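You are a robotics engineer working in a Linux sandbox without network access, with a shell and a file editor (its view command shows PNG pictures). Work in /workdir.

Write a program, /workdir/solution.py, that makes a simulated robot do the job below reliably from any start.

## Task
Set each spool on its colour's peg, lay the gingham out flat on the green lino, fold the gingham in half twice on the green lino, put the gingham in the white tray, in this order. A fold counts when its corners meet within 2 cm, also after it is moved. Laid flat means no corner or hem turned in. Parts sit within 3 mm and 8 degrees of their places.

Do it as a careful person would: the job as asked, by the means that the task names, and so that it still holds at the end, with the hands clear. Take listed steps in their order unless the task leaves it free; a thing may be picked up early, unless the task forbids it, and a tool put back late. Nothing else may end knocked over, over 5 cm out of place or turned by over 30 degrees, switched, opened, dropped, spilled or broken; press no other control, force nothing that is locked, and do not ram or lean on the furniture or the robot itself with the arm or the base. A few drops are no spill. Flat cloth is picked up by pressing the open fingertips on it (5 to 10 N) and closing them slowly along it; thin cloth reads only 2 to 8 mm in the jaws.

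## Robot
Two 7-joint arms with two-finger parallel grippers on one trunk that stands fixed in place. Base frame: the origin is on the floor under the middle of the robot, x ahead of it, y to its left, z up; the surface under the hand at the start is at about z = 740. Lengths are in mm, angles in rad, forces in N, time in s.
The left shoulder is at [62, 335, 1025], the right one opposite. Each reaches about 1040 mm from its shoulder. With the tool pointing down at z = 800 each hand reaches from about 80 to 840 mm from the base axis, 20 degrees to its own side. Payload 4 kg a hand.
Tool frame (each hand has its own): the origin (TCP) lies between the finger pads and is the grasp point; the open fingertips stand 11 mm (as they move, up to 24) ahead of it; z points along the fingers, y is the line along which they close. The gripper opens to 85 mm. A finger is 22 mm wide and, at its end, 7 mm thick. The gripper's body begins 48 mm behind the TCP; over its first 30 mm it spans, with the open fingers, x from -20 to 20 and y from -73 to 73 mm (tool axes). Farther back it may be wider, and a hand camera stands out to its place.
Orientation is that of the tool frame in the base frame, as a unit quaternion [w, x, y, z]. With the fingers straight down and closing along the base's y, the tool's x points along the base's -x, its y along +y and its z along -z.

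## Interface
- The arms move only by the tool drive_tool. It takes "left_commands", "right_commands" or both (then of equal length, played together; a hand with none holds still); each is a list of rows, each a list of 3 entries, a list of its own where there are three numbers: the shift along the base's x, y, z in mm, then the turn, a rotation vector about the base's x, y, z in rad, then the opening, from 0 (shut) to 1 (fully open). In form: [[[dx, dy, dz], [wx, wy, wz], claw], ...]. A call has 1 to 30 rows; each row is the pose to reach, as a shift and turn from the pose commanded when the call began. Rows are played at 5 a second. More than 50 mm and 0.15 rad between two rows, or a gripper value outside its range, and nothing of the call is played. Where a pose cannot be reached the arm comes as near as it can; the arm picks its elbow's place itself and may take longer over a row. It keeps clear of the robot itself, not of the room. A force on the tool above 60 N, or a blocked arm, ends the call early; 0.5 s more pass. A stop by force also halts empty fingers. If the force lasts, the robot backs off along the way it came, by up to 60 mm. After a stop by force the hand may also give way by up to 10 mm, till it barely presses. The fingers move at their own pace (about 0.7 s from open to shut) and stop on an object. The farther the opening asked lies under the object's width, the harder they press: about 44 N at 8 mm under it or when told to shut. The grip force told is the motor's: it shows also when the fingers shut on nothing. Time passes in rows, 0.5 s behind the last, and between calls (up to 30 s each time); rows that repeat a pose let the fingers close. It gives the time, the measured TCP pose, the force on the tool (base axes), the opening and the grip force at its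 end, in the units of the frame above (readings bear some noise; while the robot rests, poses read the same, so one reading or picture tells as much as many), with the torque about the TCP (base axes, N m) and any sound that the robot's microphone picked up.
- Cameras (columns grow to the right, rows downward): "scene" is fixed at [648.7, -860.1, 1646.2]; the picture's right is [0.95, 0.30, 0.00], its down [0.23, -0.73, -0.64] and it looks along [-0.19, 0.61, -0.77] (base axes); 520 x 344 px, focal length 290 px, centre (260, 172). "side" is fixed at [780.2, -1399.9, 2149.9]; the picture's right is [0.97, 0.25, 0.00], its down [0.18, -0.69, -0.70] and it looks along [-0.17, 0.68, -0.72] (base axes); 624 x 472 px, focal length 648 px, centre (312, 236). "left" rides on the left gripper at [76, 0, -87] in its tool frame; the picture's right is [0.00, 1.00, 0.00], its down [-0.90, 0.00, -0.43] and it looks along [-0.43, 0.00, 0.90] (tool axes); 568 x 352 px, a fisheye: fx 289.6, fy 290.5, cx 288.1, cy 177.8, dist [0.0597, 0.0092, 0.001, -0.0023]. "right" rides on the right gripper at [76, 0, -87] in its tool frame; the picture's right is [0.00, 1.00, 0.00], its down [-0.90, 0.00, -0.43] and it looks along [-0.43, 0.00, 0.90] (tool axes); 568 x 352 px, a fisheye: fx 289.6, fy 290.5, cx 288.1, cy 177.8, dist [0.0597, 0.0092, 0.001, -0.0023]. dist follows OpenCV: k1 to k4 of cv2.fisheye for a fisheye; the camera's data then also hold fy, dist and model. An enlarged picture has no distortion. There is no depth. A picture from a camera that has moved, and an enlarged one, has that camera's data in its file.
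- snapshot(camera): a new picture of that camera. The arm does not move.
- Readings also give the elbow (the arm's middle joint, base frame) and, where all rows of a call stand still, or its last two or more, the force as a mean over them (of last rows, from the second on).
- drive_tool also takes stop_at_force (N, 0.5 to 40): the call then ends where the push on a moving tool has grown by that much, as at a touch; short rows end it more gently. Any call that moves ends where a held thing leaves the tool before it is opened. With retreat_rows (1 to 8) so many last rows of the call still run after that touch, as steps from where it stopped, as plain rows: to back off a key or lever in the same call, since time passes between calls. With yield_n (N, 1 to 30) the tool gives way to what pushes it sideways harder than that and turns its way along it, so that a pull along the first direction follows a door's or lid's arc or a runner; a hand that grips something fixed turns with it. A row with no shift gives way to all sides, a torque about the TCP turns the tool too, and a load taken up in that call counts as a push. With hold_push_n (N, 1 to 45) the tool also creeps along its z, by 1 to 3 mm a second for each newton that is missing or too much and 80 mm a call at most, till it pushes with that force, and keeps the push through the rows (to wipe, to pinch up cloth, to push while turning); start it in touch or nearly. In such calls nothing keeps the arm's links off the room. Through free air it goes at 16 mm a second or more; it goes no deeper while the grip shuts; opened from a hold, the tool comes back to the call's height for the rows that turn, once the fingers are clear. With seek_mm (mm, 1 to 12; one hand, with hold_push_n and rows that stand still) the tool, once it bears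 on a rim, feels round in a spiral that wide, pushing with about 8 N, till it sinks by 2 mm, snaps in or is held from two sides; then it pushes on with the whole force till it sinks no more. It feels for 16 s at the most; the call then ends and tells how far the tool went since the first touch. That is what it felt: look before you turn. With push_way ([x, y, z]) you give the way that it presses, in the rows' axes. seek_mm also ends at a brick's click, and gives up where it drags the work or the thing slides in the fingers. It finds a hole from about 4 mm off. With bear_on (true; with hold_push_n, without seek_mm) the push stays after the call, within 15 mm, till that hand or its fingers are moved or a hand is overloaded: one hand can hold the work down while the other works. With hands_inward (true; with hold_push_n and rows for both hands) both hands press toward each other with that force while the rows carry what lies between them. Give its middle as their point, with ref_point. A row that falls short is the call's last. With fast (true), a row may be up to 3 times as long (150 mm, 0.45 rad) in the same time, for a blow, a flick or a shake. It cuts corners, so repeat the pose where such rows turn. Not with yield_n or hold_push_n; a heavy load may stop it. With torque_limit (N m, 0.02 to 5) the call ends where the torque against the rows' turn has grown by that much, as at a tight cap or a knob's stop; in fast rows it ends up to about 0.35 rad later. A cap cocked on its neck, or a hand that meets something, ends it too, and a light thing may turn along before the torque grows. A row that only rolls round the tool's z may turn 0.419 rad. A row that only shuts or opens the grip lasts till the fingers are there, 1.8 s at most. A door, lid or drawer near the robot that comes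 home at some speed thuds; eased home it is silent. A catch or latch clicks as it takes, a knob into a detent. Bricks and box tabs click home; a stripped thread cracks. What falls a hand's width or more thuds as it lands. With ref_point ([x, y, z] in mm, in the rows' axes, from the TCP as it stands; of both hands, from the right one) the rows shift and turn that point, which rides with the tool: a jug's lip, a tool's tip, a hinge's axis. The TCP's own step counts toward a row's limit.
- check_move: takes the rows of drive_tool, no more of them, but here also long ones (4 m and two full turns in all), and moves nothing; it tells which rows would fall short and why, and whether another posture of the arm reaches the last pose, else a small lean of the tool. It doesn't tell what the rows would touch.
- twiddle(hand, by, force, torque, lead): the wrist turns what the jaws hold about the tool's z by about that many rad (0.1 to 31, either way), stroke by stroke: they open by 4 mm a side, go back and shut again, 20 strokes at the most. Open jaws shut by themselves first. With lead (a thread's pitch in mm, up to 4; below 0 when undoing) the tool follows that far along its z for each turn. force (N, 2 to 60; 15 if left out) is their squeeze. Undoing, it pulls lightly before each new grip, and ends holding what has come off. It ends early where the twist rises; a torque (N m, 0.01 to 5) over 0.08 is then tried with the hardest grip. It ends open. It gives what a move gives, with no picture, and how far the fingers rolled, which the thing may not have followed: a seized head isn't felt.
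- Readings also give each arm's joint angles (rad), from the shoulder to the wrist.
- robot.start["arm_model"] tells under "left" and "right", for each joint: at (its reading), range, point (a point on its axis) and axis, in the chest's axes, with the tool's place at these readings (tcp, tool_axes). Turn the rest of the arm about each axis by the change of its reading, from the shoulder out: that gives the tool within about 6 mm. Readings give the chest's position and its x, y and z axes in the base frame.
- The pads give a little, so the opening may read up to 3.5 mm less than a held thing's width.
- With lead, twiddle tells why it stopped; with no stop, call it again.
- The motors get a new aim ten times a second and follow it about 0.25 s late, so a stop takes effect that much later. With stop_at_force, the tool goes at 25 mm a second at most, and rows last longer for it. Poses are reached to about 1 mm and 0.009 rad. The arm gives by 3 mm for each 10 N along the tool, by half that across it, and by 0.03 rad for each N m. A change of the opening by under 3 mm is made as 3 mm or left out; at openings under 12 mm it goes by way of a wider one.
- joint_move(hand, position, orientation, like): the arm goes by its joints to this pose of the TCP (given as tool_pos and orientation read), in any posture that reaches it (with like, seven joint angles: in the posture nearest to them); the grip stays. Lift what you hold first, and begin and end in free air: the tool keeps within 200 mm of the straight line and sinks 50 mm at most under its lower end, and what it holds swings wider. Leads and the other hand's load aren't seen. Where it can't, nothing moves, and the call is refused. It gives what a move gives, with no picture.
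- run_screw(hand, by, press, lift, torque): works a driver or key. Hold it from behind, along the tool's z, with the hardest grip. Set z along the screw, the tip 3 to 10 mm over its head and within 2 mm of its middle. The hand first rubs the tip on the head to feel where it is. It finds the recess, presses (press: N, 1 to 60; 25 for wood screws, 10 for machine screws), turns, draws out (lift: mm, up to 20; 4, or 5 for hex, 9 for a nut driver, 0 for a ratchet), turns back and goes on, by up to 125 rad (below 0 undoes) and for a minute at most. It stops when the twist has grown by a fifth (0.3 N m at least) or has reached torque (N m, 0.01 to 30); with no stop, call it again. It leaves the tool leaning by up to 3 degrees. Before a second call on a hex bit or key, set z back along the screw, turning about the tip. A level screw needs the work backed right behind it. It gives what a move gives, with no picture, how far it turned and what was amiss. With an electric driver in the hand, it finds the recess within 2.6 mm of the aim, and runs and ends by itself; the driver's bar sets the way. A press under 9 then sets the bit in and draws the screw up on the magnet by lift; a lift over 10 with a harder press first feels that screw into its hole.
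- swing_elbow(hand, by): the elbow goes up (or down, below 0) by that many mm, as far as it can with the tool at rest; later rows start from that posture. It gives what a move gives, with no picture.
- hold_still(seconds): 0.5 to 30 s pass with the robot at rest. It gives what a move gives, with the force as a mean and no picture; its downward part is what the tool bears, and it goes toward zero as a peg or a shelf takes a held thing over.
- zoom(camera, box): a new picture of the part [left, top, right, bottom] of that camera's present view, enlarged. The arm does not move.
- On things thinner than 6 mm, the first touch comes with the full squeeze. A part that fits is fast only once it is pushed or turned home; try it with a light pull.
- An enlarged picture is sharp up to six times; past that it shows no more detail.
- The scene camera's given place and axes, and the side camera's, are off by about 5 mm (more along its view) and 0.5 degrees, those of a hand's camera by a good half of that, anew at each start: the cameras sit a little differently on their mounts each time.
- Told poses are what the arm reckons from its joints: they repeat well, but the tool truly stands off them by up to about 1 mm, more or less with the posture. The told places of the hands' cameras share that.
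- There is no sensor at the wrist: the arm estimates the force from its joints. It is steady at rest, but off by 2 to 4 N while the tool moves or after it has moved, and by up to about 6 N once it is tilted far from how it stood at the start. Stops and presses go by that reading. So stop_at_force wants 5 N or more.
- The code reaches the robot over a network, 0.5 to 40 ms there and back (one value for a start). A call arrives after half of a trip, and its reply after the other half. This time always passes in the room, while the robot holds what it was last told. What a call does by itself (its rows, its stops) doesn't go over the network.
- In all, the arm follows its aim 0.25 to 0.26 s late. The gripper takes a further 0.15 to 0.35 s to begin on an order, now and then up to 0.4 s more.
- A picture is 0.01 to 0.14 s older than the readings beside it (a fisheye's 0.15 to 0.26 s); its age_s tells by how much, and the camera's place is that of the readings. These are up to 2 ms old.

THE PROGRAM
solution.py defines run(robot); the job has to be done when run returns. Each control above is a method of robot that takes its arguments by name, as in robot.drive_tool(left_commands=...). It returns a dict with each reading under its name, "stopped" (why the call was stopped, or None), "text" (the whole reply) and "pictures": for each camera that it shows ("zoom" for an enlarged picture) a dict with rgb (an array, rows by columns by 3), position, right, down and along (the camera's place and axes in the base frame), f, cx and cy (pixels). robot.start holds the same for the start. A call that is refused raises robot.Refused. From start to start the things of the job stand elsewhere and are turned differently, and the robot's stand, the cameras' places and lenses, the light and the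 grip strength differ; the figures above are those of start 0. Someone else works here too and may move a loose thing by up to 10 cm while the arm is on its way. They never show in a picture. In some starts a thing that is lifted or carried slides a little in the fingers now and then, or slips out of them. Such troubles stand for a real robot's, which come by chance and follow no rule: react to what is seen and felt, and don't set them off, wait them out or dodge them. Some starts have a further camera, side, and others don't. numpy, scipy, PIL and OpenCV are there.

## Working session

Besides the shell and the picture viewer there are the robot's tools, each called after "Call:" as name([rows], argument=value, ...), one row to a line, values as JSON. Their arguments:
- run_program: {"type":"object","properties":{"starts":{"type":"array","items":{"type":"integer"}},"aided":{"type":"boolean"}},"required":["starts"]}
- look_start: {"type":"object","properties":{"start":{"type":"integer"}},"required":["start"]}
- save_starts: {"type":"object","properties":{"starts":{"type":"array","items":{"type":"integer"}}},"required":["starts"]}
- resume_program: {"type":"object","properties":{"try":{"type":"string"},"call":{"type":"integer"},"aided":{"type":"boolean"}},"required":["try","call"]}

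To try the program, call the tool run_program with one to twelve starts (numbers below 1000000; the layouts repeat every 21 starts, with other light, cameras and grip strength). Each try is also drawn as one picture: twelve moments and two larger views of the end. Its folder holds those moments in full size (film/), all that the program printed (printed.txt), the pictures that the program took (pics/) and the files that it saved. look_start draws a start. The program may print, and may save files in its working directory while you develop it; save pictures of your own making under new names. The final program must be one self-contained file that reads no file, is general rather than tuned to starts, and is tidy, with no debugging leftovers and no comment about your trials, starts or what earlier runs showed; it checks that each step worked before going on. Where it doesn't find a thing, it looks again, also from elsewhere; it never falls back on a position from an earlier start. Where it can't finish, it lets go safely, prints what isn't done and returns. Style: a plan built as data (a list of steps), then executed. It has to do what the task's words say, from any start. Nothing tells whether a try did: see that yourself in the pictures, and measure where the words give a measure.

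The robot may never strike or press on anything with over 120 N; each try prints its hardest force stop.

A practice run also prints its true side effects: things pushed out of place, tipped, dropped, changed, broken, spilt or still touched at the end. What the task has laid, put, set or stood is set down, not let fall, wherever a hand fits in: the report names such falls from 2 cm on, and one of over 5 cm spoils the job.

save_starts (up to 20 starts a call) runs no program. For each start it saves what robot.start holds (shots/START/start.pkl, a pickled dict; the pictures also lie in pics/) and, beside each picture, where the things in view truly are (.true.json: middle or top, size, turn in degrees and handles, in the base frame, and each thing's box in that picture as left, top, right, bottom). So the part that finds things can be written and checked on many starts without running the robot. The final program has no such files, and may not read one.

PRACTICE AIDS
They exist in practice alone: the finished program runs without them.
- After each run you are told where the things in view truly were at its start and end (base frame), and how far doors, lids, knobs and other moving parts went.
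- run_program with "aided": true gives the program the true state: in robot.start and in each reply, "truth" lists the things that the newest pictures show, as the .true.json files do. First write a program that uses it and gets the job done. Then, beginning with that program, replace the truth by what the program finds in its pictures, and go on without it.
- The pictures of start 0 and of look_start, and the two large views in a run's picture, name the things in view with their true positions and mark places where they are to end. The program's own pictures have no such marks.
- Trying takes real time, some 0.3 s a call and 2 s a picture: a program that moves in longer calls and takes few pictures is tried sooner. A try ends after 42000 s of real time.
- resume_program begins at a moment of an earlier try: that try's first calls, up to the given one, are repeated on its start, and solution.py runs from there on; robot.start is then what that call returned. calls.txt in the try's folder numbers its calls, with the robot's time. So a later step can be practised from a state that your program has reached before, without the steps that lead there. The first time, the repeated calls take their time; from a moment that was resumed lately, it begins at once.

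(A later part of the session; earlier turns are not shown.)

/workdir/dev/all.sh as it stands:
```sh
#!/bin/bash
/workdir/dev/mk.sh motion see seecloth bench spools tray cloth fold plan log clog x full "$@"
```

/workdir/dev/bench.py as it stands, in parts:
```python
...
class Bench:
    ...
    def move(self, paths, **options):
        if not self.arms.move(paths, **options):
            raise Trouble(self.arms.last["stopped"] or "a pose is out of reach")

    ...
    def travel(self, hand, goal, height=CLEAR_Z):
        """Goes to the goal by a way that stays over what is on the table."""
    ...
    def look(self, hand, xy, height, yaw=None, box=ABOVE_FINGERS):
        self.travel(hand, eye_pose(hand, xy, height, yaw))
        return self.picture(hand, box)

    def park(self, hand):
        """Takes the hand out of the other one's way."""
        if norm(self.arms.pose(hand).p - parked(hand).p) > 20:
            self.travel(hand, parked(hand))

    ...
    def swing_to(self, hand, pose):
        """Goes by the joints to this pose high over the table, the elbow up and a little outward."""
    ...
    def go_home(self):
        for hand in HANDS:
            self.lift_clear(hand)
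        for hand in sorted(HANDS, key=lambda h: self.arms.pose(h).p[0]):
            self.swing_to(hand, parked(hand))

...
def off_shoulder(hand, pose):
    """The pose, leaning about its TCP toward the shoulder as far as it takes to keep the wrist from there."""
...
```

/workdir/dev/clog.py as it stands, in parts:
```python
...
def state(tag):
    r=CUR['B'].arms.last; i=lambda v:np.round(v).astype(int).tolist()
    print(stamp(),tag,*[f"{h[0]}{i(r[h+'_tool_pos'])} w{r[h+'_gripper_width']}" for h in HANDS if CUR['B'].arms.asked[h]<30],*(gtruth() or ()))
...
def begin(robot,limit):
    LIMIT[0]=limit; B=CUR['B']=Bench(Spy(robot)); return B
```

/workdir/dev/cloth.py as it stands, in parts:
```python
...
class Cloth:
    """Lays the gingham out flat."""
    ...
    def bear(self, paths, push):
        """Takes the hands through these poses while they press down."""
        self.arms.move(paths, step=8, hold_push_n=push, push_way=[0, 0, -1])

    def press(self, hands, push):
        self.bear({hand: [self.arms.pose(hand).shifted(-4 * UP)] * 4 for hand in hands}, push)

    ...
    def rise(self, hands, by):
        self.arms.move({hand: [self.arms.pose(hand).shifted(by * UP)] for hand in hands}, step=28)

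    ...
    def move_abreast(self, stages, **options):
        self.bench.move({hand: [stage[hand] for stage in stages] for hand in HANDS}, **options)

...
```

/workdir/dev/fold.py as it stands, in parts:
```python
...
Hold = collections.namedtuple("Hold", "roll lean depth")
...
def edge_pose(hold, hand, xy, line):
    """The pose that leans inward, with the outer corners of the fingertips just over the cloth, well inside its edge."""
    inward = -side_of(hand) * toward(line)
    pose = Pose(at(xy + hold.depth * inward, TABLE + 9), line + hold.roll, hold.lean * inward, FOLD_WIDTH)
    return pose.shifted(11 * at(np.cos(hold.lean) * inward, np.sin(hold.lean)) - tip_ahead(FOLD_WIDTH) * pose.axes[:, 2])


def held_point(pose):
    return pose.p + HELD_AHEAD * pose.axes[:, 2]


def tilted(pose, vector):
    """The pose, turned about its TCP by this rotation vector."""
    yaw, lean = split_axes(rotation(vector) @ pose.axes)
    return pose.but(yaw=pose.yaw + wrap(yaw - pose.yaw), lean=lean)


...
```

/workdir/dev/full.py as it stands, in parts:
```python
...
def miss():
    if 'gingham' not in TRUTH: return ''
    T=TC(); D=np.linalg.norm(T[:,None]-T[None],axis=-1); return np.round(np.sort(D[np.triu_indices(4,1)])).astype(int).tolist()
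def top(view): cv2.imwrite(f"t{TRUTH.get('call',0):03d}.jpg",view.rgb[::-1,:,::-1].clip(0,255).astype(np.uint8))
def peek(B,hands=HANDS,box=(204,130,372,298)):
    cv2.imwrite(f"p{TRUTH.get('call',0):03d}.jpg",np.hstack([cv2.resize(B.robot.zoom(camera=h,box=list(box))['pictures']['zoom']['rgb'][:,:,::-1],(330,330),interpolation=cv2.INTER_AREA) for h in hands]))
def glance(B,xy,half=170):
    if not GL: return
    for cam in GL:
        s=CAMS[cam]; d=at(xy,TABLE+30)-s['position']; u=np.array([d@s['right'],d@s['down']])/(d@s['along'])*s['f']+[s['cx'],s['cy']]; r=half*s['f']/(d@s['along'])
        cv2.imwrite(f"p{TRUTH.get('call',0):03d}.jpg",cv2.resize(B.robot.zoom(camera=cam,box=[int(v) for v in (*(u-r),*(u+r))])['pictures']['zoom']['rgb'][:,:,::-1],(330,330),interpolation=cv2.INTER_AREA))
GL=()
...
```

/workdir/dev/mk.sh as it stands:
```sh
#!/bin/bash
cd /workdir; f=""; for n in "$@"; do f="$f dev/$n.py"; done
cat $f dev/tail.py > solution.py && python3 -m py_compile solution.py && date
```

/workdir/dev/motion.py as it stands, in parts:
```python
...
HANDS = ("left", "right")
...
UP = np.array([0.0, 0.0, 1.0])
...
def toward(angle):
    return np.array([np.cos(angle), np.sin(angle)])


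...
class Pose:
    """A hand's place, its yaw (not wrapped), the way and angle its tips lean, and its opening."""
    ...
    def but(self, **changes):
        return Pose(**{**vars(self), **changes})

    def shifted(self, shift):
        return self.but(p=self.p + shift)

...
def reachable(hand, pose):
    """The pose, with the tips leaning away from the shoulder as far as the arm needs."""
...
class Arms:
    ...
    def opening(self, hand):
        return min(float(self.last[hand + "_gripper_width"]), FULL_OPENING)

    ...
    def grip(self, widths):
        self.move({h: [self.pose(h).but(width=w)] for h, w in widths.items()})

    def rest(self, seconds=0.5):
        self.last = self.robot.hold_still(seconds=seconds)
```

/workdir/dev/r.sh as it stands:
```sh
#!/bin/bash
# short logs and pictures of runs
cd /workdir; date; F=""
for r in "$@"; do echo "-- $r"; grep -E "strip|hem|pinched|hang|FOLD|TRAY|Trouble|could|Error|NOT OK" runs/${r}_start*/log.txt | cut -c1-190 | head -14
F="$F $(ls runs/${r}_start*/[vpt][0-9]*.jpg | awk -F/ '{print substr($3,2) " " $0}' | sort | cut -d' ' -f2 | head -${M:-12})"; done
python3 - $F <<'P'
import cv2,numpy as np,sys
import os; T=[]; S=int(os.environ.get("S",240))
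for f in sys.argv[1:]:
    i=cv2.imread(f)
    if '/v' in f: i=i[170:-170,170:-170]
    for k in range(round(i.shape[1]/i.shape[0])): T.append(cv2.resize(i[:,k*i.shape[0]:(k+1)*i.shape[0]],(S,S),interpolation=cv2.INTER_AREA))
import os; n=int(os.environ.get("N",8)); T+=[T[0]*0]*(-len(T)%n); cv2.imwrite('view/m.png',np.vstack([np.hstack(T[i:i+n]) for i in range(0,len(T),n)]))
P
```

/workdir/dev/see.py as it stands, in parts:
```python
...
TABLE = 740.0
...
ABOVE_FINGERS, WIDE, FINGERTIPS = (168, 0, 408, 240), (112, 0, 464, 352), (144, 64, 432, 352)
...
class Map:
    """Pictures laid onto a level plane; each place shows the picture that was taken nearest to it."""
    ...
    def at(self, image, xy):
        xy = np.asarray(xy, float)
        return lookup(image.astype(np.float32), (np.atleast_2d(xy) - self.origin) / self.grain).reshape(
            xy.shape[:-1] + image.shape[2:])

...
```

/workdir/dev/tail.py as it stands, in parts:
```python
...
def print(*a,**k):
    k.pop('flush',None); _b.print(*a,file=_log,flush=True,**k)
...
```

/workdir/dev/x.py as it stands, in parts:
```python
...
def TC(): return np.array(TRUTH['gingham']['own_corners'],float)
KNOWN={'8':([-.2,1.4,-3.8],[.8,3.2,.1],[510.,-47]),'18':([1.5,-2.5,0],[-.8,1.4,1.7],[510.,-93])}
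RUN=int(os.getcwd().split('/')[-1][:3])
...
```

View /workdir/view/m.png

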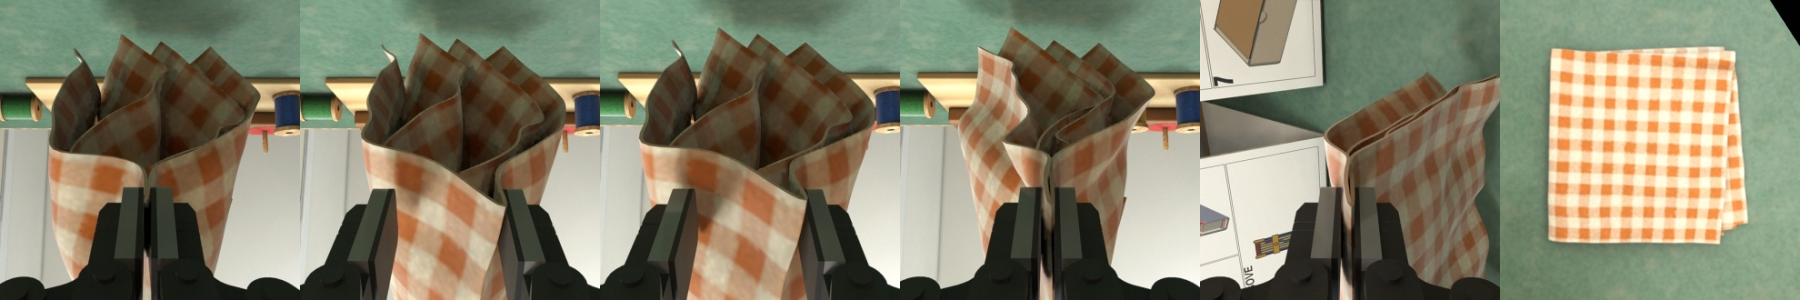

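```bash
cd /workdir
ls runs/125_start8 runs/129_start8 | tr '\n' ' '; S=300 N=6 M=6 dev/r.sh 125 129 | cut -c1-170
```

```text
runs/125_start8: calls.txt film film.png log.txt p008.jpg p011.jpg p012.jpg p014.jpg pics printed.txt solution.py t021.jpg  runs/129_start8: calls.txt film film.png log.txt p012.jpg p013.jpg pics printed.txt solution.py t021.jpg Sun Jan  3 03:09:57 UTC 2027
-- 125
[8 t348] pinched left l[334, -51, 777] w2.8 [[494, 128, 742], [494, -228, 741], [496, -230, 743], [495, 121, 749]] 0.48
[11 t355] hang [15, 18, 21, 49, 55, 64] l[433, 199, 1033] w2.8 [[439, 183, 769], [424, 185, 770], [434, 168, 777], [457, 227, 782]] 0.1
[14 t360] hang laid [8, 23, 28, 30, 35, 39] l[434, -175, 772] w2.8 [[450, 53, 741], [444, 48, 741], [445, 18, 741], [472, 46, 745]] 0.26
[17 t363] FOLD [7, 23, 27, 30, 35, 39] [[450, 53, 741], [445, 48, 741], [445, 18, 741], [472, 46, 745]] 0.26
-- 129
[9 t350] pinched l[334, -51, 777] w3.6 [[496, 128, 742], [499, -229, 741], [501, -231, 742], [497, 121, 748]] 0.48
[12 t357] hang [14, 23, 27, 31, 41, 55] [[53, 28, 31], [39, 25, 32], [17, 8, 35], [58, 43, 47]] 3.2
[15 t362] hang laid [6, 11, 13, 63, 66, 68] [[233, 1, 4], [223, 9, 2], [171, -26, 1], [226, 9, 7]] 3.6
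[17 t365] FOLD [7, 13, 14, 66, 68, 71] [[516, -15, 744], [515, -29, 742], [451, -43, 741], [517, -27, 748]] 0.24
```

View /workdir/view/m.png

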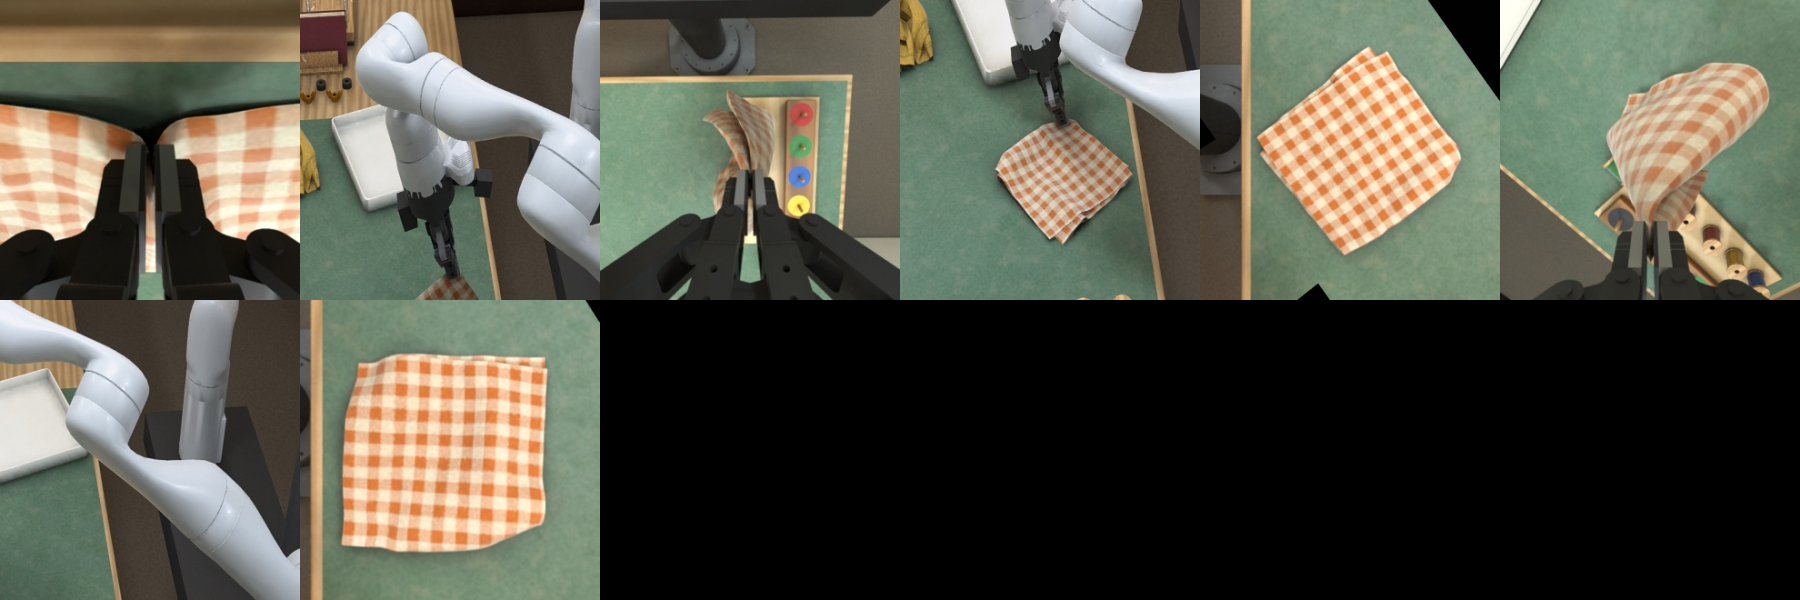

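```bash
cd /workdir && cat > dev/e62.py <<'E'
def run(robot):
    global GL; GL=('side',)
    B=begin(robot,3000); l,r,p=KNOWN[os.getcwd().split('start')[-1]]; B.offsets={'left':np.array(l),'right':np.array(r)}
    A=B.arms; A.rest(); C=Cloth(B,None,None)
    P=dict(push=6,lo=.4,do=14,al=.8,tilt=.6,s=145,deep=5,dy=0,l1=.8,stop=0); P.update(VAR.get(RUN,{})); print(P)
    O=np.array([321.,-51.6+P['dy']]); X=toward(0); Y=toward(np.pi/2); al=P['al']; h='right'; W=np.pi/2
    pose=edge_pose(Hold(np.pi,P['lo'],P['do']),'left',O,np.pi)
    B.park('left'); B.swing_to(h,reachable(h,pose.shifted([20,0,180])))
    B.go(h,pose.shifted(30*UP),pose); n=P['push']; C.press([h],n); C.bear({h:[A.pose(h).but(width=0)]},n); C.rise([h],10); state('pinched')
    def holding(hand,place,yaw,lean,tilt=0,width=0):
        pose=reachable(hand,tilted(Pose(place+12*UP,yaw,lean,width),[0,-tilt,0])); pose=off_shoulder(hand,pose.shifted(place-held_point(pose))); return pose.shifted(place-held_point(pose))
    def tell(tag):
        c=TC()[[2,1,0,3]]; m=c[1:3].mean(0); print('hang',tag,np.round(c-m).astype(int).T.tolist(),'z',round(m[2]-TABLE),miss()[-1],A.opening('left'),A.opening('right'))
    H=290; mid=np.array([500.,-85]); l0=al-P['lo']; box=(144,0,432,288)
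    B.go(h,*[holding(h,at(O+[x,0],TABLE+z),2*np.pi,ln*X) for x,z,ln in ((25,90,.15),(70,190,-.2),(110,H,-l0))],step=30)
    B.go(h,*[holding(h,at(O+[110,0]+k*(mid-O-[110,0]),TABLE+H),2*np.pi-k*W,-l0*toward(-k*W)) for k in (.25,.5,.75,1)],step=30); A.rest(1.5); tell('one'); peek(B,[h],box); glance(B,mid,230)
    def stage(xy,z,a,tilt=0,back=0,width=0,l1=None):
        along=at(np.cos(a)*Y,-np.sin(a)); into=at(-np.sin(a)*Y,-np.cos(a)); o=at(xy,TABLE+z); l1=l1 or P['l1']
        return {h:holding(h,o,3*W,(l1+(l0-l1)*a/al)*Y,tilt),'left':holding('left',o+P['s']*along+(P['deep']-back)*into,W,-a*Y,tilt,width)}
    B.travel('left',stage(mid,H,al,0,70,80)['left']); peek(B,['left'],box); B.go('left',stage(mid,H,al,0,0,80)['left'],step=15); A.rest(); peek(B,HANDS,box)
    A.grip({'left':0}); tell('shut'); peek(B,HANDS,box)
    go=lambda st,**kw: C.move_abreast(st,**kw); t=P['tilt']; end=np.array([350.,-60]); start=end+320*X
    go([stage(mid+k*(start-mid),H+k*k*(200-H),al*(1-k),k*k*t) for k in (.25,.5,.75,1)],step=30); A.rest(1.); tell('start'); peek(B,['left'],box); glance(B,start+[0,80],200)
    for path in (((320,172,t,.8),(210,140,t,.8)),((60,38,.7*t,.6),(35,24,.6*t,.5),(0,22,.5*t,.45))): go([stage(end+b*X,z,0,tt,l1=l1) for b,z,tt,l1 in path],step=25); tell(path[-1][1])
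    A.move({k:[A.pose(k).but(width=26).shifted([3,0,3])]*2 for k in HANDS}); A.move({k:[A.pose(k).shifted([-22,0,z]) for z in (20,60)] for k in HANDS},step=15); tell('left')
    B.go_home(); top(Map([B.look('right',(440,20),380,box=WIDE)],TABLE+5,(440,20),150,.5))
VAR={}
E
dev/all.sh e62
```

```text
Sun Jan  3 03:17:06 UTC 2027
```

Call:
resume_program(try="106_start8", call=164, aided=true)

```text
start 8: the program ran to its end; ended at 388 s after 36 calls; force stops 0; side effects: none; picture: runs/147_start8/film.png
truly, at the start (base frame, mm): red linen spool middle [493.0, 207.0, 769.0], turned -90.0 degrees; green linen spool middle [641.0, 231.0, 769.0], turned -14.0 degrees; blue linen spool middle [373.0, 207.0, 769.0], turned -90.0 degrees; yellow linen spool middle [433.0, 207.0, 769.0], turned -90.0 degrees; black linen spool middle [553.0, 207.0, 769.0], turned -90.0 degrees; gingham middle [778.0, 235.0, 759.0], its own corners [[781.0, 200.0, 742.0], [794.0, 108.0, 756.0], [798.0, 100.0, 763.0], [672.0, 289.0, 741.0]], 27% lying open; green lino top [590.0, -85.0, 740.0], turned -90.0 degrees; fabric tray top [476.0, -430.0, 744.0], turned -73.0 degrees; thread stand middle [493.0, 295.0, 772.0], turned -90.0 degrees; thread board middle [493.0, 255.0, 744.0], turned -90.0 degrees; white tray middle [476.0, -430.0, 755.0], turned -73.0 degrees; yellow painting t-shirt middle [766.0, -410.0, 775.0], its own corners (two of the hem, then the upper outer ends) [[847.0, -415.0, 742.0], [771.0, -433.0, 741.0], [750.0, -312.0, 741.0], [827.0, -483.0, 743.0]], the middle of its top edge [674.0, -357.0, 742.0], 17% lying open
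truly, at the end (base frame, mm): red linen spool middle [493.0, 207.0, 769.0], turned -90.0 degrees; green linen spool middle [672.0, 236.0, 754.0], turned -90.0 degrees; blue linen spool middle [373.0, 207.0, 769.0], turned -90.0 degrees; yellow linen spool middle [433.0, 207.0, 769.0], turned -90.0 degrees; black linen spool middle [553.0, 207.0, 769.0], turned -90.0 degrees; gingham middle [455.0, -56.0, 754.0], its own corners [[576.0, -49.0, 741.0], [529.0, -47.0, 741.0], [487.0, -91.0, 745.0], [555.0, -58.0, 764.0]], 21% lying open; green lino top [590.0, -85.0, 740.0], turned -90.0 degrees; fabric tray top [476.0, -430.0, 744.0], turned -73.0 degrees; thread stand middle [493.0, 295.0, 772.0], turned -90.0 degrees; thread board middle [493.0, 255.0, 744.0], turned -90.0 degrees
```

```bash
cd /workdir && S=330 N=5 dev/r.sh 147
```

```text
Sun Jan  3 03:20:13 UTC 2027
-- 147
[7 t342] pinched r[336, -52, 775] w3.2 [[490, 128, 742], [495, -229, 741], [498, -231, 742], [491, 121, 749]] 0.48
hang one [[-26, -6, 6, 20], [-2, 2, -2, -11], [4, 2, -2, 12]] z 40 49 85.0 3.2
hang shut [[-28, -6, 6, 20], [-1, 2, -2, -10], [4, 2, -2, 12]] z 40 50 0.0 3.2
hang start [[-14, -2, 2, 60], [-10, 0, 0, 14], [1, 1, -1, -1]] z 2 78 0.0 2.8
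hang 140 [[-14, -2, 2, 60], [-14, 0, 0, 14], [1, 1, -1, -1]] z 2 80 0.0 2.8
hang 22 [[-64, -24, 24, 2], [-44, 2, -2, -10], [4, 0, 0, 24]] z 1 98 0.0 3.2
hang left [[-66, -24, 24, 2], [-43, 1, -1, -10], [4, 0, 0, 23]] z 1 98 26.0 26.0
[31 t376]   NOT OK {'right': (array([ 329.,  -64., 1000.]), 4.78, array([0., 0.]), array([326., -73., 989.]), 4.77, [0.623, 0.229, -0.182, 1.796, 0.049, 1.136, 0.812])} None []
```

```bash
cd /workdir; ls dev | head -150; wc -l dev/{motion,see,seecloth,bench,spools,tray,cloth,fold,plan}.py
```

```text
all.sh
base.py
bench.py
cal.py
cal2.py
cal3.py
cast.py
clog.py
cloth.py
cloth_v1.py
cloth_v2.py
cloth_v3.py
cs.py
ctx.sh
curl.py
dbg.py
e1.py
e10.py
e11.py
e12.py
e13.py
e14.py
e15.py
e16.py
e17.py
e18.py
e19.py
e2.py
e20.py
e21.py
e23.py
e24.py
e25.py
e26.py
e27.py
e28.py
e29.py
e3.py
e30.py
e31.py
e32.py
e33.py
e34.py
e35.py
e36.py
e37.py
e38.py
e39.py
e4.py
e40.py
e41.py
e42.py
e43.py
e44.py
e45.py
e46.py
e47.py
e48.py
e49.py
e5.py
e50.py
e51.py
e52.py
e53.py
e54.py
e55.py
e56.py
e57.py
e58.py
e59.py
e6.py
e60.py
e61.py
e62.py
e7.py
e8.py
e9.py
ears.py
ed.py
fine.py
fk.py
fold.py
fold_v1.py
fold_v2.py
fold_v3.py
fold_v4.py
fold_v5.py
full.py
h.py
held.py
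lay.py
log.py
mk.sh
mont.py
motion.py
noS.py
pj.py
plan.py
pp.py
r.sh
res.sh
rough.py
see.py
seecloth.py
seecloth_v1.py
seq.py
show.sh
spools.py
sum.py
t1.py
t2.py
t3.py
t4.py
t5.py
t6.py
t7.py
tail.py
towsim.py
tray.py
varpics.py
w.py
x.py
y.py
z.py
  185 dev/motion.py
  307 dev/see.py
  122 dev/seecloth.py
  194 dev/bench.py
  267 dev/spools.py
   68 dev/tray.py
  366 dev/cloth.py
  183 dev/fold.py
   44 dev/plan.py
 1736 total
```

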